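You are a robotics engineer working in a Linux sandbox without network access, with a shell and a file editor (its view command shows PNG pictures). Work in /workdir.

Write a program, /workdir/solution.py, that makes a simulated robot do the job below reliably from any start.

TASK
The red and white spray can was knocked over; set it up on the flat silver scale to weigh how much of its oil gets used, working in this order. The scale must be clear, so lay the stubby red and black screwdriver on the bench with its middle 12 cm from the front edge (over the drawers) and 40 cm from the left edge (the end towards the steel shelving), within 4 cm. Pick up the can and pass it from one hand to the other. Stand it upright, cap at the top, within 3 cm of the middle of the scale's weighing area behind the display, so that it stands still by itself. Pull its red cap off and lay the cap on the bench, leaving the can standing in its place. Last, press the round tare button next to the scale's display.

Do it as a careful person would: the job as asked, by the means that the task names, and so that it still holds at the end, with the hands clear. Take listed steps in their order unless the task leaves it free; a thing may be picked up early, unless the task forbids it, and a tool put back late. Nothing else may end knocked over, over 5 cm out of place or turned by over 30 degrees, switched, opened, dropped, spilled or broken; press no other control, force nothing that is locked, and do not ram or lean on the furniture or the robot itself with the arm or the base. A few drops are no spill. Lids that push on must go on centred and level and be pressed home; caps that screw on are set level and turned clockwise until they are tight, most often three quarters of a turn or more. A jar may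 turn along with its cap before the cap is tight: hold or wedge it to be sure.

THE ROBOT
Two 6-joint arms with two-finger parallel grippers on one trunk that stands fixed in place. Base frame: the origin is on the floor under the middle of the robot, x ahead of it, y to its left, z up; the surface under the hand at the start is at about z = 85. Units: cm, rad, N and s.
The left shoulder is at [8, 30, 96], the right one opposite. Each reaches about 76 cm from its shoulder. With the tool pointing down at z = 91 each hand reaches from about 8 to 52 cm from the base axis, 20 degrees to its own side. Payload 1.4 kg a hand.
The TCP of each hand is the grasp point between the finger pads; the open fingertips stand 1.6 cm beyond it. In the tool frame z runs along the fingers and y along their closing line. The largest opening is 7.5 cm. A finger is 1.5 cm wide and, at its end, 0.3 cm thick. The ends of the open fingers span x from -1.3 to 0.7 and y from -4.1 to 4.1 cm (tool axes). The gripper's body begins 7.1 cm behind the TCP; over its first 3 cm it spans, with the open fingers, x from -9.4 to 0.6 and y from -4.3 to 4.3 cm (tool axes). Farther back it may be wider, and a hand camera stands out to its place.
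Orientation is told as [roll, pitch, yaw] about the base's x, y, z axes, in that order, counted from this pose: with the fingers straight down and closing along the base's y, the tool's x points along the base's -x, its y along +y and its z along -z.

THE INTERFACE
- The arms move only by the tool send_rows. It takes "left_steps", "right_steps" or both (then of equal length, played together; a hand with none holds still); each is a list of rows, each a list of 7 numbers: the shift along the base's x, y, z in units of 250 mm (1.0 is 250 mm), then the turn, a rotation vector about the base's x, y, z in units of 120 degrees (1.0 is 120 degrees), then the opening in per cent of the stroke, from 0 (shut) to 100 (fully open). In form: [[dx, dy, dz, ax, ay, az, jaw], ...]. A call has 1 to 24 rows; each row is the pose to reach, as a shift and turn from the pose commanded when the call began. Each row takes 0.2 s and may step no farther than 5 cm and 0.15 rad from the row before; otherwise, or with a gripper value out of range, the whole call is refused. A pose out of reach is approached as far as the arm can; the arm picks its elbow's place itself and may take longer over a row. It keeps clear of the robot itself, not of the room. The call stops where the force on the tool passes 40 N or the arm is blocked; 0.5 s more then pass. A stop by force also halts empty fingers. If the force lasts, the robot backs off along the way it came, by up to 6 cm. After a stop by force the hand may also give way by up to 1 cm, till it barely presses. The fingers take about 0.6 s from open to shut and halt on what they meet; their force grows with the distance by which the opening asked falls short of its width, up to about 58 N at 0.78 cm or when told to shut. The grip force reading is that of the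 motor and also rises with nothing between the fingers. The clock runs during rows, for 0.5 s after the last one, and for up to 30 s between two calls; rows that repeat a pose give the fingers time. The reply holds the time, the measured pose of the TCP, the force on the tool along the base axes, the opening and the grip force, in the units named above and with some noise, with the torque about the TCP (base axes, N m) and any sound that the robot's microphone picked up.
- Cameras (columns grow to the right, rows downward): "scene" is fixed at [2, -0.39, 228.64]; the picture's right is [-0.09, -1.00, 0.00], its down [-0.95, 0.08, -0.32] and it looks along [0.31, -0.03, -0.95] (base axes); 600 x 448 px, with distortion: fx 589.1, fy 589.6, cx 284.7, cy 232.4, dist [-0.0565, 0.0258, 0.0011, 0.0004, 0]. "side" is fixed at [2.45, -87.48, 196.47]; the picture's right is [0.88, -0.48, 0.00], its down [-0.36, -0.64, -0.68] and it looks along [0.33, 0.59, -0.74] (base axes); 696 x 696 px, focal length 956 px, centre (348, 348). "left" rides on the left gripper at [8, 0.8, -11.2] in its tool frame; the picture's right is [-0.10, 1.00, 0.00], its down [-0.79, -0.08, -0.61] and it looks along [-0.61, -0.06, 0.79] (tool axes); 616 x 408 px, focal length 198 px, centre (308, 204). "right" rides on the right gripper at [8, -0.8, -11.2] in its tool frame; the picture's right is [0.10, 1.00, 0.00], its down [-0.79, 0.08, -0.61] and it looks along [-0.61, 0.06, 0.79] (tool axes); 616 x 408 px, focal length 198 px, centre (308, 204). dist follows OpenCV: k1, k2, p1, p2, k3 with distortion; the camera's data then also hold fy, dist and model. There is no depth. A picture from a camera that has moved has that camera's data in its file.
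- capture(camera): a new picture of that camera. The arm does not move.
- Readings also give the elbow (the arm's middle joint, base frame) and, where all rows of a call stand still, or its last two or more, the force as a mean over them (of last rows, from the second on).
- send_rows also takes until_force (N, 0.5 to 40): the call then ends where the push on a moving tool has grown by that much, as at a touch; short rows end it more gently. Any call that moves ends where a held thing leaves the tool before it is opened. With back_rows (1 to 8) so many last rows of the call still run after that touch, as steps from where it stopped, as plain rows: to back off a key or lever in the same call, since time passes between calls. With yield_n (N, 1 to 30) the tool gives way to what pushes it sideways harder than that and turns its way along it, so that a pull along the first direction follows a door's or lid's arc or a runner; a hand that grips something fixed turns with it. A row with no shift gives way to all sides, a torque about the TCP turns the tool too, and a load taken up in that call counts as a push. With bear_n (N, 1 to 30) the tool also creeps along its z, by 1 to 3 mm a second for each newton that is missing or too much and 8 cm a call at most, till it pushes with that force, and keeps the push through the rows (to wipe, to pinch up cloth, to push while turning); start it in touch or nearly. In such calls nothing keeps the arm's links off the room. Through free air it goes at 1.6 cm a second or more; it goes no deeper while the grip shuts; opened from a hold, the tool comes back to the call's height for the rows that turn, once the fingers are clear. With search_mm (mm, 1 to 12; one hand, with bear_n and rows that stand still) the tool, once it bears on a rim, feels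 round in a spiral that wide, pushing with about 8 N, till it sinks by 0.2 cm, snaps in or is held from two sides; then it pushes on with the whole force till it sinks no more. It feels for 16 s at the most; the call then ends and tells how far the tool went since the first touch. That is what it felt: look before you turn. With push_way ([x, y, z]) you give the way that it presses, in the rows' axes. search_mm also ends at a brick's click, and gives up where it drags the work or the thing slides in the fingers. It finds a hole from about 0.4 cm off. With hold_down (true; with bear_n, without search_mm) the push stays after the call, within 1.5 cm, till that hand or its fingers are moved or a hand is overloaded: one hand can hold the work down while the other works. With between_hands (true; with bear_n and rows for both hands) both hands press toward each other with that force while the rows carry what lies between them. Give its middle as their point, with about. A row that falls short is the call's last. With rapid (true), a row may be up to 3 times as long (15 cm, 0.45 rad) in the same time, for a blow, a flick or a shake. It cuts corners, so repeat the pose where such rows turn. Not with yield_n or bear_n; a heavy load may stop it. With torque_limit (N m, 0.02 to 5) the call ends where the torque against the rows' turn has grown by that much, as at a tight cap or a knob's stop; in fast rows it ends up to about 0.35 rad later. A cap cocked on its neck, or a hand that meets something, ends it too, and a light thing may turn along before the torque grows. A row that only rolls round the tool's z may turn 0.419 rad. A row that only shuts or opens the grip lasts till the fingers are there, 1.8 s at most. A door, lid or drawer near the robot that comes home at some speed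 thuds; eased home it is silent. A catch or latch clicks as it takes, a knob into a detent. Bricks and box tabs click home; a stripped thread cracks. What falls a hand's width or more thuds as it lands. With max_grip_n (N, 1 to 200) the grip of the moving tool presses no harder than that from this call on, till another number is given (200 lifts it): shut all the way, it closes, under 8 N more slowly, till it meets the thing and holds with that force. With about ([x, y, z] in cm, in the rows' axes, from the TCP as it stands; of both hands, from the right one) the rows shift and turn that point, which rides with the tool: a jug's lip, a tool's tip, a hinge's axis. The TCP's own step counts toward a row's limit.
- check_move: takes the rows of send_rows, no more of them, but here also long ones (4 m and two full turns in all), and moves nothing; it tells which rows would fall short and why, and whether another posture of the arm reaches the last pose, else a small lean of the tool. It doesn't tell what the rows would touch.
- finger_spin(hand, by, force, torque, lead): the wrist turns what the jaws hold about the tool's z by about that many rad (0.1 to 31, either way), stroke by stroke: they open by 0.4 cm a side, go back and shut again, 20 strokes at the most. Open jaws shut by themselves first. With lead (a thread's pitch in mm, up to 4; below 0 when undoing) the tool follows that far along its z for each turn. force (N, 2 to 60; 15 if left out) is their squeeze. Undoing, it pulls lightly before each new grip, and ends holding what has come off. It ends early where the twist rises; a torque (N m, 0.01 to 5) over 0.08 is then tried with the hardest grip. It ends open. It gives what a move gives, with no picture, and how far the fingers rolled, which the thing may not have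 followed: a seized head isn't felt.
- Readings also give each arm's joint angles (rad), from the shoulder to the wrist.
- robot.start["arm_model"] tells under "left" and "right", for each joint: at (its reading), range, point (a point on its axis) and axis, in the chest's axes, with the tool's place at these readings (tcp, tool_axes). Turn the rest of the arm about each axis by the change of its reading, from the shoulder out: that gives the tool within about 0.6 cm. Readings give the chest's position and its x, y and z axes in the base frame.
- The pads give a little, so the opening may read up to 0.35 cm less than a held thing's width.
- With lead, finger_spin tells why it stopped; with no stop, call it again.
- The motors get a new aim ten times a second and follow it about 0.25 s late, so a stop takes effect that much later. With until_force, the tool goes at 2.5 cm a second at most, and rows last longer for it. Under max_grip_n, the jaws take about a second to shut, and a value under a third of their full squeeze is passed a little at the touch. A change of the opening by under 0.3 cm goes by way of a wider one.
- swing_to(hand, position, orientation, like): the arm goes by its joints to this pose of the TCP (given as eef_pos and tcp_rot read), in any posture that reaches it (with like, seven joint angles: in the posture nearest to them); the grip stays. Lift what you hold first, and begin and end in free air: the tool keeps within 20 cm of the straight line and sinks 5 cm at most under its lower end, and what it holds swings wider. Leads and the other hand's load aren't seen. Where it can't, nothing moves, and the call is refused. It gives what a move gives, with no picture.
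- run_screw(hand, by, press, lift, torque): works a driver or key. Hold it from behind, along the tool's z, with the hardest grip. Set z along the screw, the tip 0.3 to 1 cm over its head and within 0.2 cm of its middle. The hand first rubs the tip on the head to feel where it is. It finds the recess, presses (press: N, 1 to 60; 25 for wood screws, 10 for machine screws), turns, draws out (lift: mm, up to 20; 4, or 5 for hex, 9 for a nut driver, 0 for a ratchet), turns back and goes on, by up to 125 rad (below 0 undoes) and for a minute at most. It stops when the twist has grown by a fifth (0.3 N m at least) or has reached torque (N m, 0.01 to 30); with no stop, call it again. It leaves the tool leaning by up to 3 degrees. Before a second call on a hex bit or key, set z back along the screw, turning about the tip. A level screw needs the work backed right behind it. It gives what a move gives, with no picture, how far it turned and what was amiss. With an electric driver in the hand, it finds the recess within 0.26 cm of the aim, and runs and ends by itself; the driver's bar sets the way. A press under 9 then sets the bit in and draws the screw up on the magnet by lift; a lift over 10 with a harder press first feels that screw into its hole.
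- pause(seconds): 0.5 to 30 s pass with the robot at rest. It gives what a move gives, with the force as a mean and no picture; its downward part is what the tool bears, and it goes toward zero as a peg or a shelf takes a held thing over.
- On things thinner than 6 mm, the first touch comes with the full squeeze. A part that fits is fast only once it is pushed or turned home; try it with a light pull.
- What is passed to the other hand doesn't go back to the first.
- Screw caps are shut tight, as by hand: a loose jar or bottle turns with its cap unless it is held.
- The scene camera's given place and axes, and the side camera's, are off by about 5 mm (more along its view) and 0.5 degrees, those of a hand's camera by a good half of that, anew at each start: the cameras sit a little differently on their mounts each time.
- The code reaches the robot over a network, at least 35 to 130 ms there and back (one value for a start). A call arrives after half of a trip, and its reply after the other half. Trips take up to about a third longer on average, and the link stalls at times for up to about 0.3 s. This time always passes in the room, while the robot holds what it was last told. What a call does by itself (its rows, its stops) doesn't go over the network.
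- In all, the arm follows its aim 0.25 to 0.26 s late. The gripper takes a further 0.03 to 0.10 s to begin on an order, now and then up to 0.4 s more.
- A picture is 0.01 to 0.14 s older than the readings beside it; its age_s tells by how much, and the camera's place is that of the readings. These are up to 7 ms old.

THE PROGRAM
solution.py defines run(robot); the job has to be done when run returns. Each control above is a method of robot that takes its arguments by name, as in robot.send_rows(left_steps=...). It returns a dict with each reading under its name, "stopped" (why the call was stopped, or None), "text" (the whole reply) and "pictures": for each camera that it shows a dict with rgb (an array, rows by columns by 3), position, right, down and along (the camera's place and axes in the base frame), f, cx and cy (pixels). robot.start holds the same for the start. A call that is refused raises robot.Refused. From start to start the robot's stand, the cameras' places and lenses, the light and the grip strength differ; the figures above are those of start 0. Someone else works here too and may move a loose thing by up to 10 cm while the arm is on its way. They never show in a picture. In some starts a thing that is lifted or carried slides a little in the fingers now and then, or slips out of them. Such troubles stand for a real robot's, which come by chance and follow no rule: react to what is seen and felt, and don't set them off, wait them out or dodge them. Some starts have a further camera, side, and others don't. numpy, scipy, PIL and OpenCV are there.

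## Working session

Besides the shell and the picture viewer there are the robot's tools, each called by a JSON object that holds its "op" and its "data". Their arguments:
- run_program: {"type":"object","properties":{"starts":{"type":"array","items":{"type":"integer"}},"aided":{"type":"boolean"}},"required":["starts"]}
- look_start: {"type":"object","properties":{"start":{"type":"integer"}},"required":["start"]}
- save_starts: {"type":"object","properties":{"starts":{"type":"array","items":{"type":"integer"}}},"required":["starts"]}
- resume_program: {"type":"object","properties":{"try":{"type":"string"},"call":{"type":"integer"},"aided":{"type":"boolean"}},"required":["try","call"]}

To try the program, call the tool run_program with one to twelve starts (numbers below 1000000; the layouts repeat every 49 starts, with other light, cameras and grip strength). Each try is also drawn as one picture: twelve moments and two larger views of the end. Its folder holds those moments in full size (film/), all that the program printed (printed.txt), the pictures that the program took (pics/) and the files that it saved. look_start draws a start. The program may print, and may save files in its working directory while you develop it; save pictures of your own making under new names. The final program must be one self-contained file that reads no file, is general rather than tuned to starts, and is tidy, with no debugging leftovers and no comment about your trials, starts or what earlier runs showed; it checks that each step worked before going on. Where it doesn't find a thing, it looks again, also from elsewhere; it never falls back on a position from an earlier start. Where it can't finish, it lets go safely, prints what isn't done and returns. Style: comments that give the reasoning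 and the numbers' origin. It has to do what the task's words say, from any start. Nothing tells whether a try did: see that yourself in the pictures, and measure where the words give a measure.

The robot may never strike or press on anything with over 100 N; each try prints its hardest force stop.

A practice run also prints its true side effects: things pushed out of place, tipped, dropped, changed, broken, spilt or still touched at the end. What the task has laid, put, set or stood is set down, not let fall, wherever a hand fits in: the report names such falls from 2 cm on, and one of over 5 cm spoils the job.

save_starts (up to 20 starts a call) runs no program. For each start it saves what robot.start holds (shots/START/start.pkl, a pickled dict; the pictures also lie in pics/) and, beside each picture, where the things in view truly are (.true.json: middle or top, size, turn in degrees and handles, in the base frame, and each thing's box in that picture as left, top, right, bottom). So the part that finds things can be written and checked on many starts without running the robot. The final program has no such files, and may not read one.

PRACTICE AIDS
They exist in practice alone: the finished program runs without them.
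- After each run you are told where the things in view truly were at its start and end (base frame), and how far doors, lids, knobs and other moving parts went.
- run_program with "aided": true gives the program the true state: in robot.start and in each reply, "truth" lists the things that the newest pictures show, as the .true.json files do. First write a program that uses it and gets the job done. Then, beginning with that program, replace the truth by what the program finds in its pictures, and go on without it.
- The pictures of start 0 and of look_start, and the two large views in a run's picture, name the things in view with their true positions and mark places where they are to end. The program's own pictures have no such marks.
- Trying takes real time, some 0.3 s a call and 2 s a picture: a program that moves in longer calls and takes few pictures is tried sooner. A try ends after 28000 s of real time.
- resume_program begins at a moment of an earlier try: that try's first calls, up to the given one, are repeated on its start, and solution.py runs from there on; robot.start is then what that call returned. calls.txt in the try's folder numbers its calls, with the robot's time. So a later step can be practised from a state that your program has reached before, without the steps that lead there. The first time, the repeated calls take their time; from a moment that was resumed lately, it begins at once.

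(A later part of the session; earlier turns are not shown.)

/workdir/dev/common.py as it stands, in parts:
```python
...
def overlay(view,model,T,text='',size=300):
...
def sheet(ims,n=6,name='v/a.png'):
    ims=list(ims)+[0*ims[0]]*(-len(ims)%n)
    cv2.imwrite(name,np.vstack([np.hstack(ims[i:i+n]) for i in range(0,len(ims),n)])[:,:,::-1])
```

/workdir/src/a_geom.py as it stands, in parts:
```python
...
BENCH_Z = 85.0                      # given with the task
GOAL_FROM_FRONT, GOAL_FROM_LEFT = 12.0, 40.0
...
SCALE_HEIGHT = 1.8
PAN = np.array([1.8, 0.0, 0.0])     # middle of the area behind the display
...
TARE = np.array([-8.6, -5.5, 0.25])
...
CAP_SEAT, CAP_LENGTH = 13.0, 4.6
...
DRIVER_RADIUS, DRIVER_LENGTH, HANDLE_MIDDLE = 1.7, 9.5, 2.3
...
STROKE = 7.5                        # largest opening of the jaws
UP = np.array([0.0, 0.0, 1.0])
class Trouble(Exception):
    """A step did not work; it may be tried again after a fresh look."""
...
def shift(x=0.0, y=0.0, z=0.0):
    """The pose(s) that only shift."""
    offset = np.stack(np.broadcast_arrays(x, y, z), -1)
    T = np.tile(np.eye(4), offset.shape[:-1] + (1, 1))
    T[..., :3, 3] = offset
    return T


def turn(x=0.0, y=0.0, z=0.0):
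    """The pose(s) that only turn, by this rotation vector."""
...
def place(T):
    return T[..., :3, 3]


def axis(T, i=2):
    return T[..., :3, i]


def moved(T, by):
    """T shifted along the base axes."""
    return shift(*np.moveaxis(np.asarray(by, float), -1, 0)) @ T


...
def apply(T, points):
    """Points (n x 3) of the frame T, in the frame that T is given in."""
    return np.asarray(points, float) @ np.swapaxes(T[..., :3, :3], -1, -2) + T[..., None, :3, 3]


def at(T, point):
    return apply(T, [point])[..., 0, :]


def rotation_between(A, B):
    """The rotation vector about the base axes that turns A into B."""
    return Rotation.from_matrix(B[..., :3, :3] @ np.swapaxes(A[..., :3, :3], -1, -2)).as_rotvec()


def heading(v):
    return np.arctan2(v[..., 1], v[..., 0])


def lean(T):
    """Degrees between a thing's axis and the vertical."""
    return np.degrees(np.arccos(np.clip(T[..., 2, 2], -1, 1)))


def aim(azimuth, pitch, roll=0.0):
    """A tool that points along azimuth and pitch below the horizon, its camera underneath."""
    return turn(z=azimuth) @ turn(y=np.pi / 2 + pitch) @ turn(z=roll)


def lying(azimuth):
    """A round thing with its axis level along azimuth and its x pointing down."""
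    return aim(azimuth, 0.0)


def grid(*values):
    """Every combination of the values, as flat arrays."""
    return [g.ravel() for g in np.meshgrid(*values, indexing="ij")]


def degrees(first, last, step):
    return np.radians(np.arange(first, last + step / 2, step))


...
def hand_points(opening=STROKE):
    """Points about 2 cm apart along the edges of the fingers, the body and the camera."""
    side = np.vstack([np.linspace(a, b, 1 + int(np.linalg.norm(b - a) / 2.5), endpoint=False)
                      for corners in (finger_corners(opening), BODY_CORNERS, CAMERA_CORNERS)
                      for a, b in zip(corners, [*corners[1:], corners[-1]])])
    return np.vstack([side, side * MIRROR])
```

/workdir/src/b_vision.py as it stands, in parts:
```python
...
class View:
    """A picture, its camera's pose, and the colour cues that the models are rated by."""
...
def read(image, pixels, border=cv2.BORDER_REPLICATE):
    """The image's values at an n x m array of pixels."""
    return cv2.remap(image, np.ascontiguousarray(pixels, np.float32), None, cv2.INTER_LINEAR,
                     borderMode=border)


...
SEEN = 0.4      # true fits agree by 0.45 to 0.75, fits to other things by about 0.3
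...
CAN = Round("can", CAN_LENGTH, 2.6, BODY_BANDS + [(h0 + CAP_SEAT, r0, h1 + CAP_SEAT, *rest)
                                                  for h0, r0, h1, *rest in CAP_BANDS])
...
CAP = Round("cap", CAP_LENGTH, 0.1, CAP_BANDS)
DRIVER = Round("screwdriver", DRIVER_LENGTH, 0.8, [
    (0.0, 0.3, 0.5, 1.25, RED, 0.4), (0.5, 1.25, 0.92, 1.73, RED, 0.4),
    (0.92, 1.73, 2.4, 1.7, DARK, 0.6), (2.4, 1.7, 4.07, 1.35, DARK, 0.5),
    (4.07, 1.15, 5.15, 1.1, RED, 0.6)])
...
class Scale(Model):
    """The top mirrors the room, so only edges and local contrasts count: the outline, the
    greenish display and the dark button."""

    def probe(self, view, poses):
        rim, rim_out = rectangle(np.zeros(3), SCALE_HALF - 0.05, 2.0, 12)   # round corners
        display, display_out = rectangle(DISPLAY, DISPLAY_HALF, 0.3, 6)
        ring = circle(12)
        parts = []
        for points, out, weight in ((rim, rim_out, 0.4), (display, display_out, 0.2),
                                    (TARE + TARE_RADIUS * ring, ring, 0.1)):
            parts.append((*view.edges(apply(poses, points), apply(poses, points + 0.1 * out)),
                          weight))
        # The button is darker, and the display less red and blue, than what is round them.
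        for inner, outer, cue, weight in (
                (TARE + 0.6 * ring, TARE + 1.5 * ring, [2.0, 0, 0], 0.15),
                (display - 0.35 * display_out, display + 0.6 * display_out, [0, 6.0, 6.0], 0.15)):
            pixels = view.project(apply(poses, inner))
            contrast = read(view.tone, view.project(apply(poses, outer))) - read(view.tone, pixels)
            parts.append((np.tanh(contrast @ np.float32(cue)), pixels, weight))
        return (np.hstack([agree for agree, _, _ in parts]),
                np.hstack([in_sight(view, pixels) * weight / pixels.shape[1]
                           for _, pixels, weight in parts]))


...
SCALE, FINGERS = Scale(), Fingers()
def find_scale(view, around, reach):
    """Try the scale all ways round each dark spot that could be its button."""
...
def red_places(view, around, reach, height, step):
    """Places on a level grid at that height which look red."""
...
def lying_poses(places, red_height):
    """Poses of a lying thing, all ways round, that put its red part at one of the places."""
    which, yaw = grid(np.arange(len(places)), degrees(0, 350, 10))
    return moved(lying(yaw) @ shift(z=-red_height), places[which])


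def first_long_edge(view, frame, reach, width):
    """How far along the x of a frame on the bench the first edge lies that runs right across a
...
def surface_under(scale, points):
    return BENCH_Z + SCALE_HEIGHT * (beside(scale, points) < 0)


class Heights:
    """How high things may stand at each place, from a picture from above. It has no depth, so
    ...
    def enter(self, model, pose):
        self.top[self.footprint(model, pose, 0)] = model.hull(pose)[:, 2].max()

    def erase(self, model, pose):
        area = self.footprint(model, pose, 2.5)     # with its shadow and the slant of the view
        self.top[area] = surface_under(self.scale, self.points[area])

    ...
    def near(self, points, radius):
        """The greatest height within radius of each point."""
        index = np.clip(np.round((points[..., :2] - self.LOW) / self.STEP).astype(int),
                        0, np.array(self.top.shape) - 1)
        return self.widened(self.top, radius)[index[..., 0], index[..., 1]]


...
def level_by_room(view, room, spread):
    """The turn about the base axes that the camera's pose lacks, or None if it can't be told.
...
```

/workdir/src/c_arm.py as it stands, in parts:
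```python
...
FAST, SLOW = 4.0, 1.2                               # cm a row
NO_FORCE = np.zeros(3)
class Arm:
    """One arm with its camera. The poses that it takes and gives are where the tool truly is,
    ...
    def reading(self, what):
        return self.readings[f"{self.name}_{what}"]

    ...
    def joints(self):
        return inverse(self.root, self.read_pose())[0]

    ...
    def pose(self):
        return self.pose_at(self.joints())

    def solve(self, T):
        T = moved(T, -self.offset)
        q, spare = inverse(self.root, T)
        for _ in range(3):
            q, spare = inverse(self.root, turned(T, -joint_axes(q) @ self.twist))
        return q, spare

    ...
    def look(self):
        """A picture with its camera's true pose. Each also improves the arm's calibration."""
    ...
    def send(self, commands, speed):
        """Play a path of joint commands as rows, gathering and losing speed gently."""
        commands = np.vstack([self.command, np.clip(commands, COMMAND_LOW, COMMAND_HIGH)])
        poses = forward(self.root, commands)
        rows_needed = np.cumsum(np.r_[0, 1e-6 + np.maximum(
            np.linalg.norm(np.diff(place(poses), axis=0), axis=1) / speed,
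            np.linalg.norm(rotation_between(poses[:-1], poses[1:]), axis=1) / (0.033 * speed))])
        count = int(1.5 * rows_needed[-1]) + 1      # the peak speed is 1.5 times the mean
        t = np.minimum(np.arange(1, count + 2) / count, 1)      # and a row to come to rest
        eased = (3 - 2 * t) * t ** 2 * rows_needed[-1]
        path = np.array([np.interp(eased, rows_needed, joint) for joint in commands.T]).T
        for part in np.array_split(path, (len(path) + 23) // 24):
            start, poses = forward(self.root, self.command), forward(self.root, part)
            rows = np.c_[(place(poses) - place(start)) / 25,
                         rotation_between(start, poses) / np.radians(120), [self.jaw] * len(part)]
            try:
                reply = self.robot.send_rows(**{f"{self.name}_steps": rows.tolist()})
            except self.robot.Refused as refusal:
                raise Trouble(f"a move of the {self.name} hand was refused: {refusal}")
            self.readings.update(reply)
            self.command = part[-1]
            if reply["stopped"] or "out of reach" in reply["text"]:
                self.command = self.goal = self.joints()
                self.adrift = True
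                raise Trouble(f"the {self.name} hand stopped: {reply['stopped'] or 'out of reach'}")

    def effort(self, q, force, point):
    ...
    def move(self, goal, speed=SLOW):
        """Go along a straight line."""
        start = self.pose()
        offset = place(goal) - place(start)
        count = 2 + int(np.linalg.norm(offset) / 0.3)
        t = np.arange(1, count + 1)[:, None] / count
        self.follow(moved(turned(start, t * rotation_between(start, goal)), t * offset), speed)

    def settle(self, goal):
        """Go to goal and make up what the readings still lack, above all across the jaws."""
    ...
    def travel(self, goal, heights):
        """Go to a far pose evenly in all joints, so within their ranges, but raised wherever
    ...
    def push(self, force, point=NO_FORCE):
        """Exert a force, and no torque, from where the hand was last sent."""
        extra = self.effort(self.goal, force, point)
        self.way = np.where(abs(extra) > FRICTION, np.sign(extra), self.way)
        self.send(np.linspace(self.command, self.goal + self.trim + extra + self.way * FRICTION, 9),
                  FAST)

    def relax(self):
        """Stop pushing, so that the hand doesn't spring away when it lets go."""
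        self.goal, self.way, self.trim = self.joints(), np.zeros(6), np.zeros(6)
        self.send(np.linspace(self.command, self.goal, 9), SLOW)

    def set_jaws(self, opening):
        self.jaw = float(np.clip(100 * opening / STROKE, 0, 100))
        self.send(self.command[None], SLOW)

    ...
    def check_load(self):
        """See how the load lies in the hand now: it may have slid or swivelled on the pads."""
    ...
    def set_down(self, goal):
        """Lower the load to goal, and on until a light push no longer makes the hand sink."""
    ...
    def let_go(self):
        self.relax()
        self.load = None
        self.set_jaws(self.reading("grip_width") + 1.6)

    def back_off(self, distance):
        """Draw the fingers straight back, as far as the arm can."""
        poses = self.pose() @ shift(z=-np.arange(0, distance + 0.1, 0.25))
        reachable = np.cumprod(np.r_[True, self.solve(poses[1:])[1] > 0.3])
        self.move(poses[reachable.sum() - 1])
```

```bash
cd /workdir; cat > src/d_job.py <<'E'


# --------------------------------------------------------------------------------------- job

STANDOFFS = (8.0, 4.5)              # where a hand stops to look on its way in


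class Job:
    def __init__(self, robot):
        self.robot = robot
        readings = dict(robot.start)
        self.left, self.right = self.arms = [Arm(robot, name, readings) for name in ("left", "right")]
        self.scale = self.front = self.heights = self.scene = self.goal = None
        self.can = None
        self.taker = None

    # Looking

    def park_pose(self, arm):
        return moved(aim(arm.side * np.radians(20), np.radians(60)), [31, 40 * arm.side, 105])

    def park(self, arm):
        if np.linalg.norm(place(arm.pose()) - place(self.park_pose(arm))) > 3:
            arm.travel(self.park_pose(arm), self.heights)

    def scene_view(self):
        return View(self.robot.capture(camera="scene")["pictures"]["scene"])

    def survey(self):
        self.scene = self.scene_view()
        self.heights = Heights(self.scene, self.scale, self.front)

    def get_bearings(self):
        for arm in self.arms:
            arm.move(moved(arm.pose(), [1, 0, 99 - place(arm.pose())[2]]), FAST)
            arm.move(self.park_pose(arm), FAST)
        view = self.scene_view()
        lack = level_by_room(view, np.eye(4), np.radians([0.3, 0.3, 8]))
        room = turn(z=-lack[2])
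        self.scale, score = find_scale(view, [58, 0], 35)
        origin = moved(room, [*place(self.scale)[:2], BENCH_Z])
        depth = first_long_edge(view, origin @ turn(z=np.pi), 50, (-35, 35))
        self.front = origin @ shift(x=-depth)
        self.heights = Heights(view, self.scale, self.front)
        for arm in self.arms:
            arm.room = room
            arm.look()
            arm.travel(moved(aim(-arm.side * np.radians(25), np.radians(60)),
                             place(self.scale) + [-14, 15 * arm.side, 19]), self.heights)
            seen, score = SCALE.fit(arm.look(), self.scale, (1, 1, 0.6, 0.2, 0.2, 0.7))
            arm.offset += place(self.scale) - place(seen)
            self.park(arm)
        width = first_long_edge(self.left.look(), self.front @ shift(y=12) @ turn(z=np.pi / 2), 90, (-20, -2))
        self.goal = at(self.front, [GOAL_FROM_FRONT, 12 + width - GOAL_FROM_LEFT, 0])

    def search(self, view, model, around, reach, guess=None):
        red_height, step = {CAN: (15.3, 1.2), DRIVER: (4.6, 0.5)}[model]
        poses = []
        for level in (BENCH_Z, BENCH_Z + SCALE_HEIGHT):
            some = lying_poses(red_places(view, around, reach, level + model.radius, step), red_height)
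            poses.append(some[surface_under(self.scale, at(some, model.middle)) == level])
        return model.search(view, np.concatenate(poses), (0, 0.6, 0.6, 5, 0, 0))

    def find(self, model):
        self.survey()
        thing, score = self.search(self.scene, model, place(self.scale), 60)
        if score < SEEN:
            raise Trouble(f"the {model.name} is not to be seen")
        return thing

    def sight(self, arm, model, guess, spread):
        thing, score = model.fit(arm.look(), guess, spread)
        if score < SEEN:
            raise Trouble(f"the {arm.name} hand doesn't see the {model.name} where it should be")
        return thing

    # Choosing grips

    def strain(self, arm, poses, standoff, opening=STROKE):
        """The cost of each tool pose in reach and nearness to things; infinite if it won't do."""
        spare = np.minimum(arm.solve(poses)[1], arm.solve(poses @ shift(z=-standoff))[1])
        ok = spare > 0.4
        hand = hand_points(opening)
        points = apply(poses[ok], hand)
        points[..., 2] -= 0.07 * np.linalg.norm(hand, axis=1)       # a lean of 4 degrees
        over = (points[..., 2] - surface_under(self.scale, points)).min(1)
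        into = np.maximum(0, self.heights.near(points, 0.5) - points[..., 2])
        cost = np.full(len(poses), np.inf)
        cost[ok] = np.where(over > 0, 2 / spare[ok] + 0.05 * into.sum(1), np.inf)
        return cost

    def cheapest(self, cost, what):
        if not np.isfinite(cost).any():
            raise Trouble(f"there is no way to {what}")
        return int(np.argmin(cost))

    def close_in(self, arm, model, thing, grip, spread, opening=STROKE):
        """Take hold of a thing at grip (in its frame), looking twice on the way in."""
        arm.travel(thing @ grip @ shift(z=-STANDOFFS[0]), self.heights)
        arm.set_jaws(opening)
        thing = self.sight(arm, model, thing, spread)
        arm.settle(thing @ grip @ shift(z=-STANDOFFS[0]))
        arm.settle(thing @ grip @ shift(z=-STANDOFFS[1]))
        thing = self.sight(arm, model, thing, np.array(spread) / 2)
        arm.settle(thing @ grip @ shift(z=-STANDOFFS[1]))
        arm.settle(thing @ grip)
        if np.linalg.norm(place(arm.pose()) - place(thing @ grip)) > 1:
            raise Trouble(f"the {arm.name} hand is held up short of the {model.name}")
        arm.grip(model, thing)
        return thing

    def pick_up(self, arm, model, thing, grips, cost, opening):
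        self.heights.erase(model, thing)
        grip = grips[self.cheapest(cost + self.strain(arm, thing @ grips, STANDOFFS[0], opening),
                                   f"grip the {model.name}")]
        self.heights.enter(model, thing)
        self.close_in(arm, model, thing, grip, (0.3, 1, 1, 5, 1, 0), opening)
        self.heights.erase(model, thing)
        arm.back_off(6)
        arm.check_load()

    def put_down(self, arm, rests, cost):
        model = arm.load
        cost = cost + self.strain(arm, rests @ np.linalg.inv(arm.held), 6, arm.reading("grip_width") + 1)
        rest = rests[self.cheapest(cost, f"set the {model.name} down")]
        arm.travel(moved(rest @ np.linalg.inv(arm.held), 3 * UP), self.heights)
        arm.check_load()
        arm.set_down(rest @ np.linalg.inv(arm.held))
        arm.let_go()
        arm.back_off(7)
        self.heights.enter(model, rest)
        return rest

    # The steps

    def clear_scale(self):
        driver = self.find(DRIVER)
        arm = self.left
        end, skew, pitch, roll = grid([0, np.pi], degrees(-25, 25, 5), degrees(35, 90, 5), degrees(-10, 10, 5))
        grips = moved(aim(heading(axis(driver)) + end + skew, pitch, roll),
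                      at(driver, HANDLE_MIDDLE * UP)) @ shift(0.1, 0, -0.7)
        grips = np.linalg.inv(driver) @ grips
        across = axis(grips, 1)
        self.pick_up(arm, DRIVER, driver, grips, 12 * across[:, 2] ** 2 + 30 * across[:, 0] ** 2 + (pitch - 1) ** 2, 6.0)
        yaw, spin = grid(degrees(0, 355, 5), [0, np.pi])
        rests = moved(lying(yaw) @ turn(z=spin) @ shift(z=-DRIVER_LENGTH / 2), self.goal + DRIVER_RADIUS * UP)
        rest = self.put_down(arm, rests, 0)
        driver = self.sight(arm, DRIVER, rest, (0.3, 1, 1, 8, 1, 0))
        self.park(arm)

    def pick_can(self):
        can = self.find(CAN)
        arm = self.right
        height, around, pitch = grid([4.5, 5.0], degrees(-20, 20, 2.5), degrees(-40, 15, 5))
        grips = shift(z=height) @ aim(around, pitch)
        self.pick_up(arm, CAN, can, grips, 10 * around ** 2 + 3 * (pitch + 0.35) ** 2, STROKE)

    def hand_over(self):
        giver, taker = self.right, self.left
        can = shift(46, 0, 97) @ turn(x=np.radians(-22))
        way = heading(axis(np.linalg.inv(giver.held)))
        goal = can @ turn(z=np.radians(70) - way) @ np.linalg.inv(giver.held)
        giver.travel(goal, self.heights)
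        giver.settle(goal)
        giver.check_load()
        can = giver.pose() @ giver.held
        grip = shift(z=10.6) @ aim(way - np.radians(140), np.radians(12))
        self.close_in(taker, CAN, can, grip, (1, 1, 1, 3, 3, 0))
        taker.move(taker.pose())
        giver.let_go()
        giver.back_off(9)
        self.park(giver)
        taker.check_load()

    def stand_can(self):
        arm = self.left
        spin = degrees(0, 357.5, 2.5)
        rests = moved(turn(z=spin), at(self.scale, PAN))
        way = heading(axis(rests @ np.linalg.inv(arm.held)))
        rest = self.put_down(arm, rests, 3 * (way + np.radians(62)) ** 2)
        self.can = self.sight(arm, CAN, rest, (1, 1, 0.4, 0.5, 0.5, 0))

    def uncap(self):
        holder, puller = self.left, self.right
        can = shift(*place(self.can))
        self.heights.erase(CAN, can)
        way, height, pitch = grid(degrees(-90, 0, 2.5), [7.6, 8.2], degrees(10, 14, 2))
        grips = shift(z=height) @ aim(way, pitch) @ shift(z=-0.4)
        hold = grips[self.cheapest(self.strain(holder, can @ grips, 8) + 3 * (way + np.radians(68)) ** 2 + height, "hold the can")]
        way, pitch = grid(degrees(20, 90, 2.5), degrees(10, 35, 2.5))
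        grips = shift(z=16.0) @ aim(way, pitch)
        cost = self.strain(puller, can @ grips, 8) + 3 * (way - np.radians(65)) ** 2 + 3 * (pitch - np.radians(30)) ** 2
        pull = grips[self.cheapest(cost, "grip the cap")]
        self.close_in(holder, CAN, can, hold, (0.5, 0.5, 0.3, 0.4, 0.4, 0))
        self.heights.enter(CAN, can)
        self.close_in(puller, CAN, can, pull, (1, 1, 0.5, 0.5, 0.5, 0))
        puller.load, puller.held = CAP, puller.held @ shift(z=CAP_SEAT)
        for arm in self.arms:
            arm.relax()
        apart = place(puller.pose())[2] - place(holder.pose())[2]
        for force in range(4, 36, 2):
            holder.push(-force * UP, place(holder.held))
            puller.push(force * UP, place(puller.held))
            if place(puller.pose())[2] - place(holder.pose())[2] > apart + 3.5:
                break
        puller.look()
        holder.push(NO_FORCE)
        holder.let_go()
        holder.back_off(8)
        self.park(holder)

    def lay_cap(self):
        arm = self.right
        x, y = grid(np.arange(7, 25, 2.0), np.arange(-40, 40, 2.0))
        places = apply(self.front, np.c_[x, y, 0 * x])
        places = places[self.heights.near(places, 6) == BENCH_Z]
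        which, way, tilt = grid(np.arange(len(places)), degrees(-45, 90, 15), degrees(0, 25, 5))
        inside = np.linalg.inv(arm.held)
        rests = moved(turn(z=way) @ shift(x=CAP.radius) @ turn(y=tilt) @ shift(x=-CAP.radius)
                      @ turn(z=-heading(axis(inside))), places[which])
        rest = self.put_down(arm, rests, 3 * tilt + 20 / np.linalg.norm(places[which] - at(self.scale, TARE), axis=1))
        self.sight(arm, CAP, rest, (1, 1, 0.5, 8, 8, 0))
        self.park(arm)

    def tare(self):
        arm = self.left
        way, pitch = grid(degrees(-80, 80, 5), degrees(45, 70, 5))
        tip = np.array([0.6, 0, 1.6])
        presses = moved(aim(way, pitch), at(self.scale, TARE)) @ shift(*-tip)
        press = presses[self.cheapest(self.strain(arm, presses, 8, 0) + (way + 0.7) ** 2 + (pitch - 1) ** 2, "press the button")]
        arm.travel(press @ shift(z=-7), self.heights)
        seen = self.sight(arm, SCALE, self.scale, (0.7, 0.7, 0.5, 0.3, 0.3, 0.7))
        press = moved(press, at(seen, TARE) - at(self.scale, TARE))
        arm.set_jaws(0)
        arm.settle(moved(press, 1.5 * UP))
        arm.look()
        arm.move(press)
        for force in (3, 6, 9):
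            arm.push(-force * UP, tip)
            arm.look()
        arm.push(NO_FORCE)
        arm.move(moved(press, 2 * UP))
        arm.move(press @ shift(z=-7))
        arm.set_jaws(STROKE)
        arm.look()
        self.park(arm)


def run(robot):
    job = Job(robot)
    for step in (job.get_bearings, job.clear_scale, job.pick_can, job.hand_over, job.stand_can,
                 job.uncap, job.lay_cap, job.tare):
        step()
E
cat > dev/wrap.py <<'E'


# ---- development wrapper (not part of the final program)
import pickle, traceback, time as _time
np.set_printoptions(precision=2, suppress=True, linewidth=220)
_run = run
def run(robot):
    out = open('trace.txt', 'w'); calls = []; fits = []; state = {'truth': None, 'depth': 0}
    def say(*a): print('%3d' % len(calls), ' ' * state['depth'], *a, file=out, flush=True)
    class Proxy:
        start = robot.start; Refused = robot.Refused
        def __getattr__(s, n):
            def f(**kw):
                r = getattr(robot, n)(**kw); calls.append((n, kw, {k: (v if k != 'pictures' else {c: dict(p) for c, p in v.items()}) for k, v in r.items()}))
                if r.get('truth') and n == 'capture': state['truth'] = r['truth']
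                ex = [x for x in r.get('text', '').split('\n') if x and not x.startswith(('left_', 'right_', 'chest', 'clock', 'left joints', 'right joints'))]
                if ex and n != 'capture': say('TEXT', ex)
                return r
            return f
    def desc(T): return '%s az%.0f p%.0f' % (place(T).round(1), np.degrees(heading(axis(T))), lean(T) - 90)
    def hook(cls, name, after=None, before=None):
        if not hasattr(cls, name): return
        f = getattr(cls, name)
        def g(s, *a, **k):
            if before: before(s, *a, **k)
            r = f(s, *a, **k)
            if after: after(s, r, *a, **k)
            return r
        setattr(cls, name, g)
    def err(n):
        def f(s, r, goal, *a, **k):
            E = np.linalg.inv(goal) @ s.pose()
            say(s.name[0], n, desc(goal), 'err', place(E), np.degrees(rotation_between(np.eye(4), E)).round(1), 'sp%.1f' % s.solve(goal)[1], 'w', s.reading('grip_width'))
        return f
    for n in ('settle', 'travel', 'set_down'): hook(Arm, n, err(n))
    hook(Arm, 'move', err('.move'))
    hook(Arm, 'push', lambda s, r, f, *a, **k: say(s.name[0], 'push', f, 'at', place(s.pose()), 'p%.1f' % (lean(s.pose()) - 90), 'F', s.reading('wrist_force'), 'w', s.reading('grip_width')))
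    hook(Arm, 'relax', lambda s, r: say(s.name[0], 'relax', desc(s.pose())))
    hook(Arm, 'set_jaws', lambda s, r, o: say(s.name[0], 'jaws %.1f' % o, s.reading('grip_width'), s.reading('gripper_force'), desc(s.pose())))
    hook(Arm, 'look', lambda s, r: say(s.name[0], '.look twist', np.degrees(s.twist), 'n', len(s.levels), 'off', s.offset, 'mount', np.median(s.mounts or [np.zeros(6)], axis=0)[:3]))
    hook(Arm, 'check_load', lambda s, r: say(s.name[0], 'tool in load', desc(np.linalg.inv(s.held))))
    def fit(s, r, view, guess, spread):
        if s is FINGERS or state.get('searching'): return
        note(s, r, view, guess)
    def note(s, r, view, guess=None):
        if r[0] is None: return say('FIT none')
        name = getattr(s, 'name', 'scale'); T = r[0]; tr = ''
        key = {'can': ('penetrating oil can', 8.1), 'cap': ('lid', 2.3), 'screwdriver': ('stubby screwdriver', 4.75)}.get(name)
        for t in state['truth'] or []:
            if key and t['name'] == key[0]: tr = 'true %s tilt %s est-true %s' % (t['centre'], t.get('tilt'), at(T, key[1] * UP) - t['centre'])
        say('FIT#%d' % len(fits), name, '%.2f' % r[1], desc(T), 'moved %s' % (at(T, s.middle) - at(guess, s.middle)) if guess is not None else 'search', tr)
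        fits.append(([k for k, v in globals().items() if v is s][0], len(calls) - 1 - [c[0] for c in calls][::-1].index('capture'), view.pose.copy(), view.clear > 0, T, r[1], guess))
    hook(Model, 'fit', fit)
    hook(Model, 'search', lambda s, r, view, *a, **k: (state.update(searching=0), note(s, r, view)), lambda *a, **k: state.update(searching=1))
    for n in 'get_bearings clear_scale pick_can hand_over stand_can uncap lay_cap tare recover'.split():
        hook(Job, n, None, (lambda n: lambda s, *a, **k: (say('=====', n), state.update(job=s)))(n))
    ti = Trouble.__init__
    Trouble.__init__ = lambda s, *a: (say('TROUBLE', *a), ti(s, *a))[1]
    t0 = _time.process_time()
    try: _run(Proxy())
    except Exception: say(traceback.format_exc()); print(traceback.format_exc()[-500:])
    say('cpu %.0f' % (_time.process_time() - t0))
    j = state.get('job')
    pickle.dump(dict(start={k: (v if k != 'pictures' else {c: dict(p) for c, p in v.items()}) for k, v in robot.start.items()}, calls=calls, fits=fits, top=j.heights.top if j and j.heights else None), open('log.pkl', 'wb'))
E
cat > dev/build.sh <<'E'
cd /workdir; cat src/a_geom.py src/b_vision.py src/c_arm.py src/d_job.py > dev/clean.py
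if [ "$1" = final ]; then cp dev/clean.py solution.py; else cat dev/clean.py dev/wrap.py > solution.py; fi
python -c "import solution"
E
python - <<'E'
s=open('/workdir/src/c_arm.py').read()
s=s.replace('''            if reply["stopped"] or "out of reach" in reply["text"]:
                self.command = self.goal = self.joints()
                self.adrift = True
                raise Trouble(f"the {self.name} hand stopped: {reply['stopped'] or 'out of reach'}")
''','''            if reply["stopped"]:
                self.command = self.goal = self.joints()
                self.adrift = True
                raise Trouble(f"the {self.name} hand stopped: {reply['stopped']}")
''')
open('/workdir/src/c_arm.py','w').write(s)
s=open('/workdir/src/b_vision.py').read()
s=s.replace('''greenish display and the dark button."""
''','''greenish display and the dark button."""

    name = "scale"
''')
open('/workdir/src/b_vision.py','w').write(s)
E
sh dev/build.sh; python -c "
from solution import *
print(len(hand_points()))"
```

```text
92
```

{"op": "run_program", "data": {"starts": [0], "aided": true}}

```text
start 0: the program ran to its end; ended at 61 s after 40 calls; force stops 0; side effects: none; picture: runs/009_start0/film.png
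truly, at the start (base frame, cm): stubby screwdriver middle [57.8, 0.0, 88.4], turned -90.0 degrees; loading bench top [63.5, -2.5, 85.0], turned -90.0 degrees; penetrating oil can middle [59.4, -32.6, 88.3], turned -150.0 degrees; parts scale pan top [59.8, 0.0, 86.8], turned -90.0 degrees; parts scale tare button middle [49.4, -5.5, 86.9], slid to -0.0 (shut 0.0, open 0.2); oilstone middle [46.2, -33.2, 86.2], turned -1.0 degrees; sponge middle [55.0, 40.0, 86.6]; tool drawer middle [50.1, 26.0, 72.1], slid to 0.0 (shut 0.0, open 38.0); clamp drawer middle [50.1, -31.0, 72.1], slid to 0.0 (shut 0.0, open 38.0); tape measure middle [54.0, -15.0, 88.3], turned -90.0 degrees; chuck lever middle [63.9, 15.1, 89.6], turned to 90.3 degrees (shut 0.0, open 100.0); aluminium offcut middle [66.0, 48.9, 85.8], turned -90.0 degrees; left chuck jaw middle [71.8, 24.8, 91.1], slid to 0.79 (shut 0.0, open 1.0); aluminium offcut middle [64.2, 52.0, 86.1], turned -90.0 degrees; scrap tin middle [66.0, 51.0, 88.0], turned -90.0 degrees; lid middle [62.9, -38.9, 88.3], turned -150.0 degrees
truly, at the end (base frame, cm): stubby screwdriver middle [43.0, 17.8, 86.6], turned 11.0 degrees; loading bench top [63.5, -2.5, 85.0], turned -90.0 degrees; penetrating oil can middle [59.4, -32.6, 88.3], turned -150.0 degrees; parts scale pan top [59.8, 0.0, 86.8], turned -90.0 degrees; parts scale tare button middle [49.4, -5.5, 86.9], slid to -0.0 (shut 0.0, open 0.2); oilstone middle [46.2, -33.2, 86.2], turned -1.0 degrees; tool drawer middle [50.1, 26.0, 72.1], slid to 0.0 (shut 0.0, open 38.0); parts scale middle [58.0, 0.0, 85.9], turned -90.0 degrees; chuck lever middle [63.9, 15.1, 89.6], turned to 90.3 degrees (shut 0.0, open 100.0); sponge middle [55.0, 40.0, 86.6]; lid middle [62.9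, -38.9, 88.3], turned -150.0 degrees; right chuck jaw middle [71.8, 17.2, 91.1], slid to 0.79 (shut 0.0, open 1.0); tape measure middle [54.0, -15.0, 88.3], turned -90.0 degrees; left chuck jaw middle [71.8, 24.8, 91.1], slid to 0.79 (shut 0.0, open 1.0); ink pad middle [62.5, -51.0, 85.6], turned -93.0 degrees; round aluminium slug middle [74.0, 21.0, 91.7], turned -87.0 degrees
truly, parts that move: parts scale tare button slides from 0 (shut) to 2 (open) mm: -0 at the start, -0 to -0 on the way, -0 at the end; tool drawer slides from 0 (shut) to 380 (open) mm: 0 at the start, 0 to 0 on the way, 0 at the end; clamp drawer slides from 0 (shut) to 380 (open) mm: 0 at the start, 0 to 0 on the way, 0 at the end; chuck lever turns from 0 (shut) to 100 (open) degrees: 90.3 at the start, 90.3 to 90.3 on the way, 90.3 at the end; left chuck jaw slides from 0 (shut) to 10 (open) mm: 7.9 at the start, 7.9 to 7.9 on the way, 7.9 at the end; right chuck jaw slides from 0 (shut) to 10 (open) mm: 7.9 at the start, 7.9 to 7.9 on the way, 7.9 at the end; rear chuck jaw slides from 0 (shut) to 10 (open) mm: 7.9 at the start, 7.9 to 7.9 on the way, 7.9 at the end
in run
    try: _run(Proxy())
         ~~~~^^^^^^^^^
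  File "solution.py", line 1129, in run
    step()
    ~~~~^^
  File "solution.py", line 1155, in g
    r = f(s, *a, **k)
  File "solution.py", line 1024, in clear_scale
    driver = self.sight(arm, DRIVER, rest, (0.3, 1, 1, 8, 1, 0))
  File "solution.py", line 950, in sight
    raise Trouble(f"the {arm.name} hand doesn't see the {model.name} where it should be")
<run_path>.Trouble: the left hand doesn't see the screwdriver where it should be
```

```bash
cd /workdir; cat > dev/fits.py <<'E'
exec(open('dev/clean.py').read()+open('dev/common.py').read())
def load(d): return pickle.load(open(glob.glob(f'runs/{d}*')[0]+'/log.pkl','rb'))
def fitview(L,i):
    n,c,pose,clear,T,sc,g=L['fits'][i]; v=View(list(L['calls'][c][2]['pictures'].values())[0]); v.pose=pose; v.clear=np.float32(clear); return globals()[n],v,T,sc,g
if __name__=='__main__':
    ims=[]
    for a in sys.argv[1:]:
        d,_,sel=a.partition(':'); L=load(d)
        for i in (map(int,sel.split(',')) if sel else range(len(L['fits']))):
            m,v,T,sc,g=fitview(L,i); ims.append(overlay(v,m,T,'%s #%d %.2f'%(d,i,sc),240))
    sheet(ims,min(5,len(ims)))
E
python dev/fits.py 009; head -62 runs/009_start0/trace.txt | cut -c1-170
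```

```text
  0  ===== get_bearings
  1  l .move [40.7 30.3 99. ] az90 p90 err [ 0.17  0.   -0.06] [ 0.  -0.1 -0. ] sp0.6 w 7.51
  2  l .move [ 31.  40. 105.] az20 p60 err [-0.03  0.11 -0.1 ] [ 0.  -0.3  0. ] sp4.6 w 7.51
  3  r .move [ 31.7 -30.2  99. ] az-59 p90 err [ 0.05 -0.02  0.12] [-0.   0.3 -0. ] sp1.8 w 7.48
  4  r .move [ 31. -40. 105.] az-20 p60 err [ 0.14  0.02 -0.03] [-0.1 -0.1 -0.1] sp4.6 w 7.48
  5  FIT#0 scale 0.57 [57.1  1.5 86.8] az0 p-90 search 
  6  l .look twist [-0.01  0.   -0.24  0.6 ] n 1 off [0. 0. 0.] mount [ 0.29  0.1  -0.22]
  7  l travel [ 43.1  16.5 105.8] az-25 p60 err [ 0.3  -0.05 -0.01] [ 0.3  0.4 -0. ] sp4.5 w 7.51
  8  l .look twist [-0.03 -0.02 -0.46  0.67] n 2 off [0. 0. 0.] mount [ 0.31  0.12 -0.25]
  8  FIT#1 scale 0.57 [58.  -0.  86.9] az-144 p-90 moved [ 0.86 -1.52  0.09] 
  9  l travel [ 31.  40. 105.] az20 p60 err [-0.03  0.01 -0.05] [-0.2 -0.6 -0.2] sp4.6 w 7.51
 10  r .look twist [ 0.09 -0.66 -2.08 -1.47] n 1 off [0. 0. 0.] mount [-0.24 -0.1   0.36]
 11  r travel [ 43.1 -13.5 105.8] az25 p60 err [ 0.23 -0.05  0.11] [0.  0.2 0.2] sp4.2 w 7.48
 12  r .look twist [ 0.09 -0.58 -1.78 -1.5 ] n 2 off [0. 0. 0.] mount [-0.26 -0.11  0.39]
 12  FIT#2 scale 0.49 [58.   0.  86.8] az-51 p-90 moved [ 0.84 -1.45 -0.  ] 
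 13  r travel [ 31. -40. 105.] az-20 p60 err [-0.11  0.13 -0.06] [ 0.1 -0.2 -0.4] sp4.6 w 7.48
 14  l .look twist [-0.04 -0.02 -0.32  0.61] n 3 off [-0.86  1.52 -0.09] mount [ 0.29  0.11 -0.22]
 14  ===== clear_scale
 15  FIT#3 screwdriver 0.56 [57.1  6.1 88.5] az-94 p-0 search true [57.8, 0.0, 88.4] tilt 0 est-true [-1.01  1.31  0.13]
 16  l travel [56.2 10.9 93.4] az-84 p35 err [-0.16  0.2  -0.07] [-0.4 -0.1  0.4] sp2.8 w 7.51
 17  l jaws 6.0 6.01 0.1 [56.4 10.8 93.6] az-83 p35
 18  l .look twist [ 0.22 -0.03 -0.37  0.83] n 4 off [-0.86  1.52 -0.09] mount [ 0.29  0.11 -0.22]
 18  FIT#4 screwdriver 0.48 [56.9  5.6 88.5] az-88 p2 moved [ 0.05 -0.49 -0.09] true [57.8, 0.0, 88.4] tilt 0 est-true [-0.73  0.82 -0.05]
 19  l .move [55.4 10.1 93.6] az-77 p37 err [ 0.29 -0.11  0.24] [ 0.3 -0.  -0.3] sp4.8 w 6.01
 20  l .move [55.4 10.1 93.6] az-77 p37 err [ 0.16 -0.07  0.13] [ 0.3  0.2 -0.3] sp4.8 w 6.01
 20  l settle [55.4 10.1 93.6] az-77 p37 err [ 0.16 -0.07  0.13] [ 0.3  0.2 -0.3] sp4.8 w 6.01
 21  l .move [56.1  7.4 91.5] az-77 p37 err [-0.33  0.11 -0.25] [-0.2 -0.2  0.3] sp4.7 w 6.01
 22  l .move [56.1  7.4 91.5] az-77 p37 err [-0.13  0.04 -0.06] [-0.  -0.2  0.2] sp4.7 w 6.01
 22  l settle [56.1  7.4 91.5] az-77 p37 err [-0.13  0.04 -0.06] [-0.  -0.2  0.2] sp4.7 w 6.01
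 23  l .look twist [ 0.12 -0.01 -0.58  0.72] n 5 off [-0.86  1.52 -0.09] mount [ 0.29  0.11 -0.22]
 23  FIT#5 screwdriver 0.53 [56.9  5.2 88.7] az-83 p3 moved [ 0.2  -0.38  0.11] true [57.8, 0.0, 88.4] tilt 0 est-true [-0.37  0.46  0.04]
 24  l .move [55.9  6.9 91.7] az-73 p38 err [ 0.4  -0.13  0.24] [ 0.3  0.3 -0.3] sp5.7 w 6.01
 25  l .move [55.9  6.9 91.7] az-73 p38 err [-0.17  0.11  0.03] [ 0.1 -0.  -0. ] sp5.7 w 6.01
 25  l settle [55.9  6.9 91.7] az-73 p38 err [-0.17  0.11  0.03] [ 0.1 -0.  -0. ] sp5.7 w 6.01
 26  l .move [57.   3.5 88.9] az-73 p38 err [-0.35  0.03 -0.17] [-0.2 -0.   0.3] sp4.8 w 6.01
 27  l .move [57.   3.5 88.9] az-73 p38 err [-0.15  0.06 -0.09] [-0.2 -0.   0.1] sp4.8 w 6.01
 27  l settle [57.   3.5 88.9] az-73 p38 err [-0.15  0.06 -0.09] [-0.2 -0.   0.1] sp4.8 w 6.01
 28  l jaws 0.0 3.59 58.0 [57.   3.4 89.1] az-73 p38
 29  l .move [55.6  8.  92.7] az-73 p38 err [ 0.42 -0.06  0.33] [ 0.2  0.4 -0.2] sp5.9 w 3.59
 30  l .look twist [-0.    0.01 -0.73  0.62] n 6 off [-0.86  1.52 -0.09] mount [ 0.29  0.11 -0.22]
 30  FIT#6 screwdriver 0.89 [55.4  9.2 91.6] az-77 p-3 moved [ 0.13 -0.47  0.1 ] true [56.3, 4.3, 91.5] tilt 0 est-true [0.13 0.26 0.37]
 30  l tool in load [-0.5 -0.   1.3] az0 p-49
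 31  l travel [40.2 19.8 90.2] az25 p41 err [ 0.1  -0.04 -0.09] [0.2 0.2 0.3] sp8.5 w 3.59
 32  l .look twist [ 0.01  0.03 -0.65  0.66] n 7 off [-0.86  1.52 -0.09] mount [ 0.29  0.11 -0.22]
 32  FIT#7 screwdriver 0.60 [38.9 19.2 89.7] az24 p0 moved [-0.01 -0.   -0.03] true [42.8, 18.6, 89.7] tilt 6 est-true [ 0.42  2.55 -0.05]
 32  l tool in load [-0.5 -0.   1.3] az1 p-49
 33  l .move [40.2 19.8 88.4] az26 p41 err [0.11 0.14 0.01] [-0.3  0.2  0.3] sp8.2 w 3.59
 34  l .move [40.2 19.8 88.4] az26 p41 err [ 0.07  0.07 -0.  ] [-0.2  0.1 -0. ] sp8.2 w 3.59
 34  l settle [40.2 19.8 88.4] az26 p41 err [ 0.07  0.07 -0.  ] [-0.2  0.1 -0. ] sp8.2 w 3.59
 35  l .move [40.2 19.8 87.2] az26 p41 err [-0.01  0.08  0.02] [-0.1 -0.1 -0.1] sp7.9 w 3.59
 36  l push [-0.  -0.  -2.2] at [40.11 19.87 87.1 ] p41.8 F [-2.1, -0.6, 2.8] w 3.59
 36  l set_down [40.2 19.8 87.2] az26 p41 err [0.13 0.11 0.06] [-0.1  0.3  0.3] sp7.9 w 3.59
 37  l relax [40.1 19.8 87.2] az25 p42
 38  l jaws 5.2 5.19 0.0 [40.1 19.8 87.2] az25 p42
 39  l .move [35.4 17.5 91.8] az25 p42 err [ 0.05  0.03 -0.01] [0.2 0.3 0.2] sp8.0 w 5.19
 40  l .look twist [-0.05  0.02 -0.65  0.64] n 8 off [-0.86  1.52 -0.09] mount [ 0.29  0.11 -0.22]
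 40  FIT#8 screwdriver 0.37 [38.4 18.3 86.2] az29 p1 moved [-0.67 -0.8  -0.59] true [43.0, 17.8, 86.6] tilt 22 est-true [-0.42  2.83 -0.55]
 40  TROUBLE the left hand doesn't see the screwdriver where it should be
 40  Traceback (most recent call last):
  File "solution.py", line 1189, in run
    try: _run(Proxy())
         ~~~~^^^^^^^^^
```

View /workdir/v/a.png

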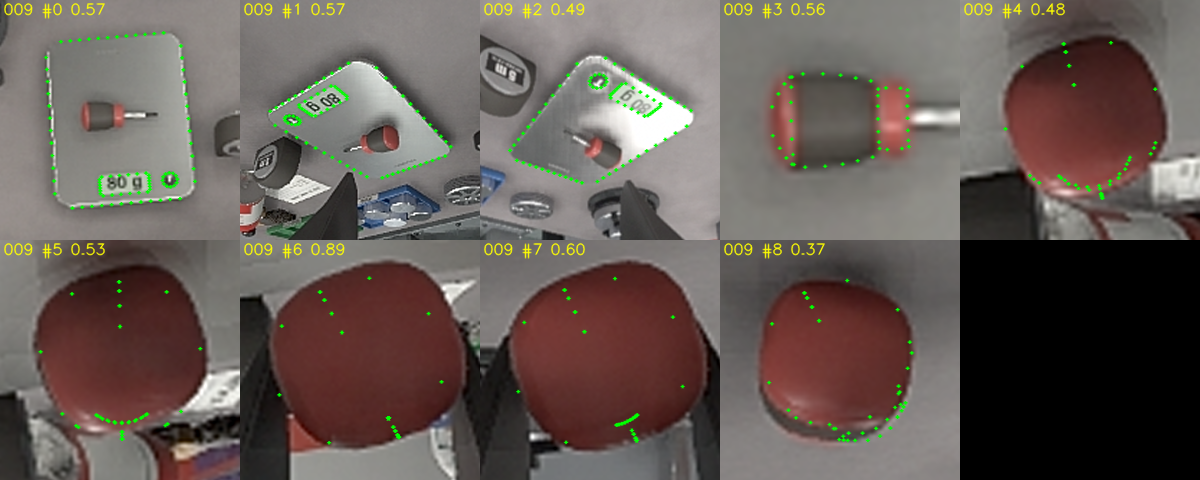

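```bash
cd /workdir; python - <<'E'
s=open('src/d_job.py').read()
i=s.index('    def close_in'); j=s.index('    # The steps')
s=s[:i]+'''    def close_in(self, arm, model, thing, grip, spread, opening=STROKE):
        """Take hold of a thing at grip (in its frame), looking twice on the way in."""
        arm.travel(standoff(model, thing @ grip), self.heights)
        arm.set_jaws(opening)
        thing = self.sight(arm, model, thing, spread)
        arm.move(standoff(model, thing @ grip))
        arm.move(standoff(model, thing @ grip, NEAR))
        thing = self.sight(arm, model, thing, np.array(spread) / 2)
        arm.settle(standoff(model, thing @ grip, NEAR))
        arm.settle(thing @ grip)
        if np.linalg.norm(place(arm.pose()) - place(thing @ grip)) > 1:
            raise Trouble(f"the {arm.name} hand is held up short of the {model.name}")
        arm.grip(model, thing)
        return thing

    def pick_up(self, arm, model, thing, grips, cost, opening):
        self.heights.erase(model, thing)
        grip = grips[self.cheapest(cost + self.strain(arm, model, thing @ grips, opening),
                                   f"grip the {model.name}")]
        self.heights.enter(model, thing)
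        self.close_in(arm, model, thing, grip, (0.3, 1, 1, 5, 1, 0), opening)
        self.heights.erase(model, thing)
        arm.withdraw(standoff(model, arm.pose(), 0.75))
        arm.check_load()

    def put_down(self, arm, rests, cost):
        model = arm.load
        cost = cost + self.strain(arm, model, rests @ np.linalg.inv(arm.held), arm.reading("grip_width") + 1)
        rest = rests[self.cheapest(cost, f"set the {model.name} down")]
        arm.travel(moved(rest @ np.linalg.inv(arm.held), 3 * UP), self.heights)
        arm.check_load()
        arm.set_down(rest @ np.linalg.inv(arm.held))
        arm.let_go()
        arm.withdraw(standoff(model, arm.pose()))
        self.heights.enter(model, rest)
        return rest

'''+s[j:]
s=s.replace('''STANDOFFS = (8.0, 4.5)              # where a hand stops to look on its way in
''','''NEAR = 0.56     # share of the standoff at which the fingertips have almost reached the can


def standoff(model, grip, share=1.0):
    """Where a hand comes from to take a thing, and goes to after leaving it. The screwdriver is
    come at from above: from behind the fingers the camera would see only its butt."""
    return moved(grip, 13 * share * UP) if model is DRIVER else grip @ shift(z=-8 * share)
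''')
s=s.replace("def strain(self, arm, poses, standoff, opening=STROKE)","def strain(self, arm, model, poses, opening=STROKE)").replace("arm.solve(poses @ shift(z=-standoff))","arm.solve(standoff(model, poses))")
s=s.replace("self.strain(holder, can @ grips, 8)","self.strain(holder, CAN, can @ grips)").replace("self.strain(puller, can @ grips, 8)","self.strain(puller, CAN, can @ grips)").replace("self.strain(arm, presses, 8, 0)","self.strain(arm, SCALE, presses, 0)")
s=s.replace("giver.back_off(9)","giver.withdraw(standoff(CAN, giver.pose()))").replace("holder.back_off(8)","holder.withdraw(standoff(CAN, holder.pose()))")
s=s.replace("+ (pitch - 1) ** 2, 6.0)","+ 4 * (pitch - 1) ** 2, 6.0)")
i=s.index('    def scene_view'); j=s.index('    def search')
s=s[:i]+'''    def scene_view(self):
        view = View(self.robot.capture(camera="scene")["pictures"]["scene"])
        view.pose = moved(view.pose, self.scene_offset)
        return view

    def survey(self):
        self.scene = self.scene_view()
        self.heights = Heights(self.scene, self.scale, self.front)

    def get_bearings(self):
        for arm in self.arms:
            arm.move(moved(arm.pose(), [1, 0, 99 - place(arm.pose())[2]]), FAST)
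            arm.move(self.park_pose(arm), FAST)
        self.scene_offset = np.zeros(3)
        view = self.scene_view()
        lack = level_by_room(view, np.eye(4), np.radians([0.3, 0.3, 8]))
        room = turn(z=-lack[2])
        self.scale, score = find_scale(view, [58, 0], 35)
        origin = moved(room, [*place(self.scale)[:2], BENCH_Z])
        depth = first_long_edge(view, origin @ turn(z=np.pi), 50, (-35, 35))
        self.front = origin @ shift(x=-depth)
        self.heights = Heights(view, self.scale, self.front)
        for arm in self.arms:
            arm.room = room
            arm.look()
            arm.travel(moved(aim(-arm.side * np.radians(25), np.radians(60)),
                             place(self.scale) + [-14, 15 * arm.side, 19]), self.heights)
            seen, score = SCALE.fit(arm.look(), self.scale, (1, 1, 0.6, 0.2, 0.2, 0.7))
            arm.offset += place(self.scale) - place(seen)
            self.park(arm)
        self.scene_offset = -(self.left.offset + self.right.offset) / 2 * [1, 1, 0]
        self.scale, self.front = (moved(T, self.scene_offset) for T in (self.scale, self.front))
        for arm in self.arms:
            arm.offset += self.scene_offset
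        view = self.left.look()
        width = first_long_edge(view, self.front @ shift(y=12) @ turn(z=np.pi / 2), 90, (-20, -2))
        depth = first_long_edge(view, self.front @ shift(10, 12 + width) @ turn(z=np.pi), 20, (2, 45))
        self.goal = at(self.front, [10 - depth + GOAL_FROM_FRONT, 12 + width - GOAL_FROM_LEFT, 0])
        print(self.goal, place(self.front))

'''+s[j:]
open('src/d_job.py','w').write(s)
s=open('src/c_arm.py').read()
i=s.index('    def back_off')
s=s[:i]+'''    def withdraw(self, goal):
        """Go straight towards goal without turning, as far as the arm can."""
        start = self.pose()
        poses = moved(start, np.linspace(0, 1, 30)[:, None] * (place(goal) - place(start)))
        reachable = np.cumprod(np.r_[True, self.solve(poses[1:])[1] > 0.3])
        self.move(poses[reachable.sum() - 1])
'''
open('src/c_arm.py','w').write(s)
E
sh dev/build.sh
```

```text
(no output)
```

{"op": "run_program", "data": {"starts": [0], "aided": true}}

```text
start 0: the program ran to its end; ended at 224 s after 144 calls; force stops 0; side effects: none; picture: runs/010_start0/film.png
truly, at the start (base frame, cm): stubby screwdriver middle [57.8, 0.0, 88.4], turned -90.0 degrees; loading bench top [63.5, -2.5, 85.0], turned -90.0 degrees; penetrating oil can middle [59.4, -32.6, 88.3], turned -150.0 degrees; parts scale pan top [59.8, 0.0, 86.8], turned -90.0 degrees; parts scale tare button middle [49.4, -5.5, 86.9], slid to -0.0 (shut 0.0, open 0.2); oilstone middle [46.2, -33.2, 86.2], turned -1.0 degrees; sponge middle [55.0, 40.0, 86.6]; tool drawer middle [50.1, 26.0, 72.1], slid to 0.0 (shut 0.0, open 38.0); clamp drawer middle [50.1, -31.0, 72.1], slid to 0.0 (shut 0.0, open 38.0); tape measure middle [54.0, -15.0, 88.3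], turned -90.0 degrees; chuck lever middle [63.9, 15.1, 89.6], turned to 90.3 degrees (shut 0.0, open 100.0); aluminium offcut middle [66.0, 48.9, 85.8], turned -90.0 degrees; left chuck jaw middle [71.8, 24.8, 91.1], slid to 0.79 (shut 0.0, open 1.0); aluminium offcut middle [64.2, 52.0, 86.1], turned -90.0 degrees; scrap tin middle [66.0, 51.0, 88.0], turned -90.0 degrees; lid middle [62.9, -38.9, 88.3], turned -150.0 degrees
truly, at the end (base frame, cm): stubby screwdriver middle [43.1, 17.6, 86.6], turned 10.0 degrees; loading bench top [63.5, -2.5, 85.0], turned -90.0 degrees; penetrating oil can middle [59.7, 0.1, 94.9], turned 29.0 degrees; parts scale pan top [59.8, 0.0, 86.8], turned -90.0 degrees; parts scale tare button middle [49.4, -5.5, 86.9], slid to -0.0 (shut 0.0, open 0.2); lid middle [38.6, -24.2, 87.3], turned -56.0 degrees; oilstone middle [46.2, -33.2, 86.2], turned -1.0 degrees; sponge middle [55.0, 40.0, 86.6]; tape measure middle [54.0, -15.0, 88.3], turned -90.0 degrees; ink pad middle [62.5, -51.0, 85.6], turned -93.0 degrees; inspection stamp middle [66.0, -41.5, 88.5], turned -148.0 degrees; clamp drawer middle [50.1, -31.0, 72.1], slid to 0.0 (shut 0.0, open 38.0); aluminium offcut middle [64.2, 52.0, 86.1], turned -90.0 degrees; tool drawer middle [50.1, 26.0, 72.1], slid to 0.0 (shut 0.0, open 38.0); scrap tin middle [66.0, 51.0, 88.0], turned -90.0 degrees; aluminium offcut middle [66.0, 48.9, 85.8], turned -90.0 degrees
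truly, parts that move: parts scale tare button slides from 0 (shut) to 2 (open) mm: -0 at the start, -0 to 2 on the way, -0 at the end; tool drawer slides from 0 (shut) to 380 (open) mm: 0 at the start, 0 to 0 on the way, 0 at the end; clamp drawer slides from 0 (shut) to 380 (open) mm: 0 at the start, 0 to 0 on the way, 0 at the end; chuck lever turns from 0 (shut) to 100 (open) degrees: 90.3 at the start, 90.3 to 90.3 on the way, 90.3 at the end; left chuck jaw slides from 0 (shut) to 10 (open) mm: 7.9 at the start, 7.9 to 7.9 on the way, 7.9 at the end; right chuck jaw slides from 0 (shut) to 10 (open) mm: 7.9 at the start, 7.9 to 7.9 on the way, 7.9 at the end; rear chuck jaw slides from 0 (shut) to 10 (open) mm: 7.9 at the start, 7.9 to 7.9 on the way, 7.9 at the end
[44.58 19.98 85.  ] [32.16 -0.01 85.  ]
```

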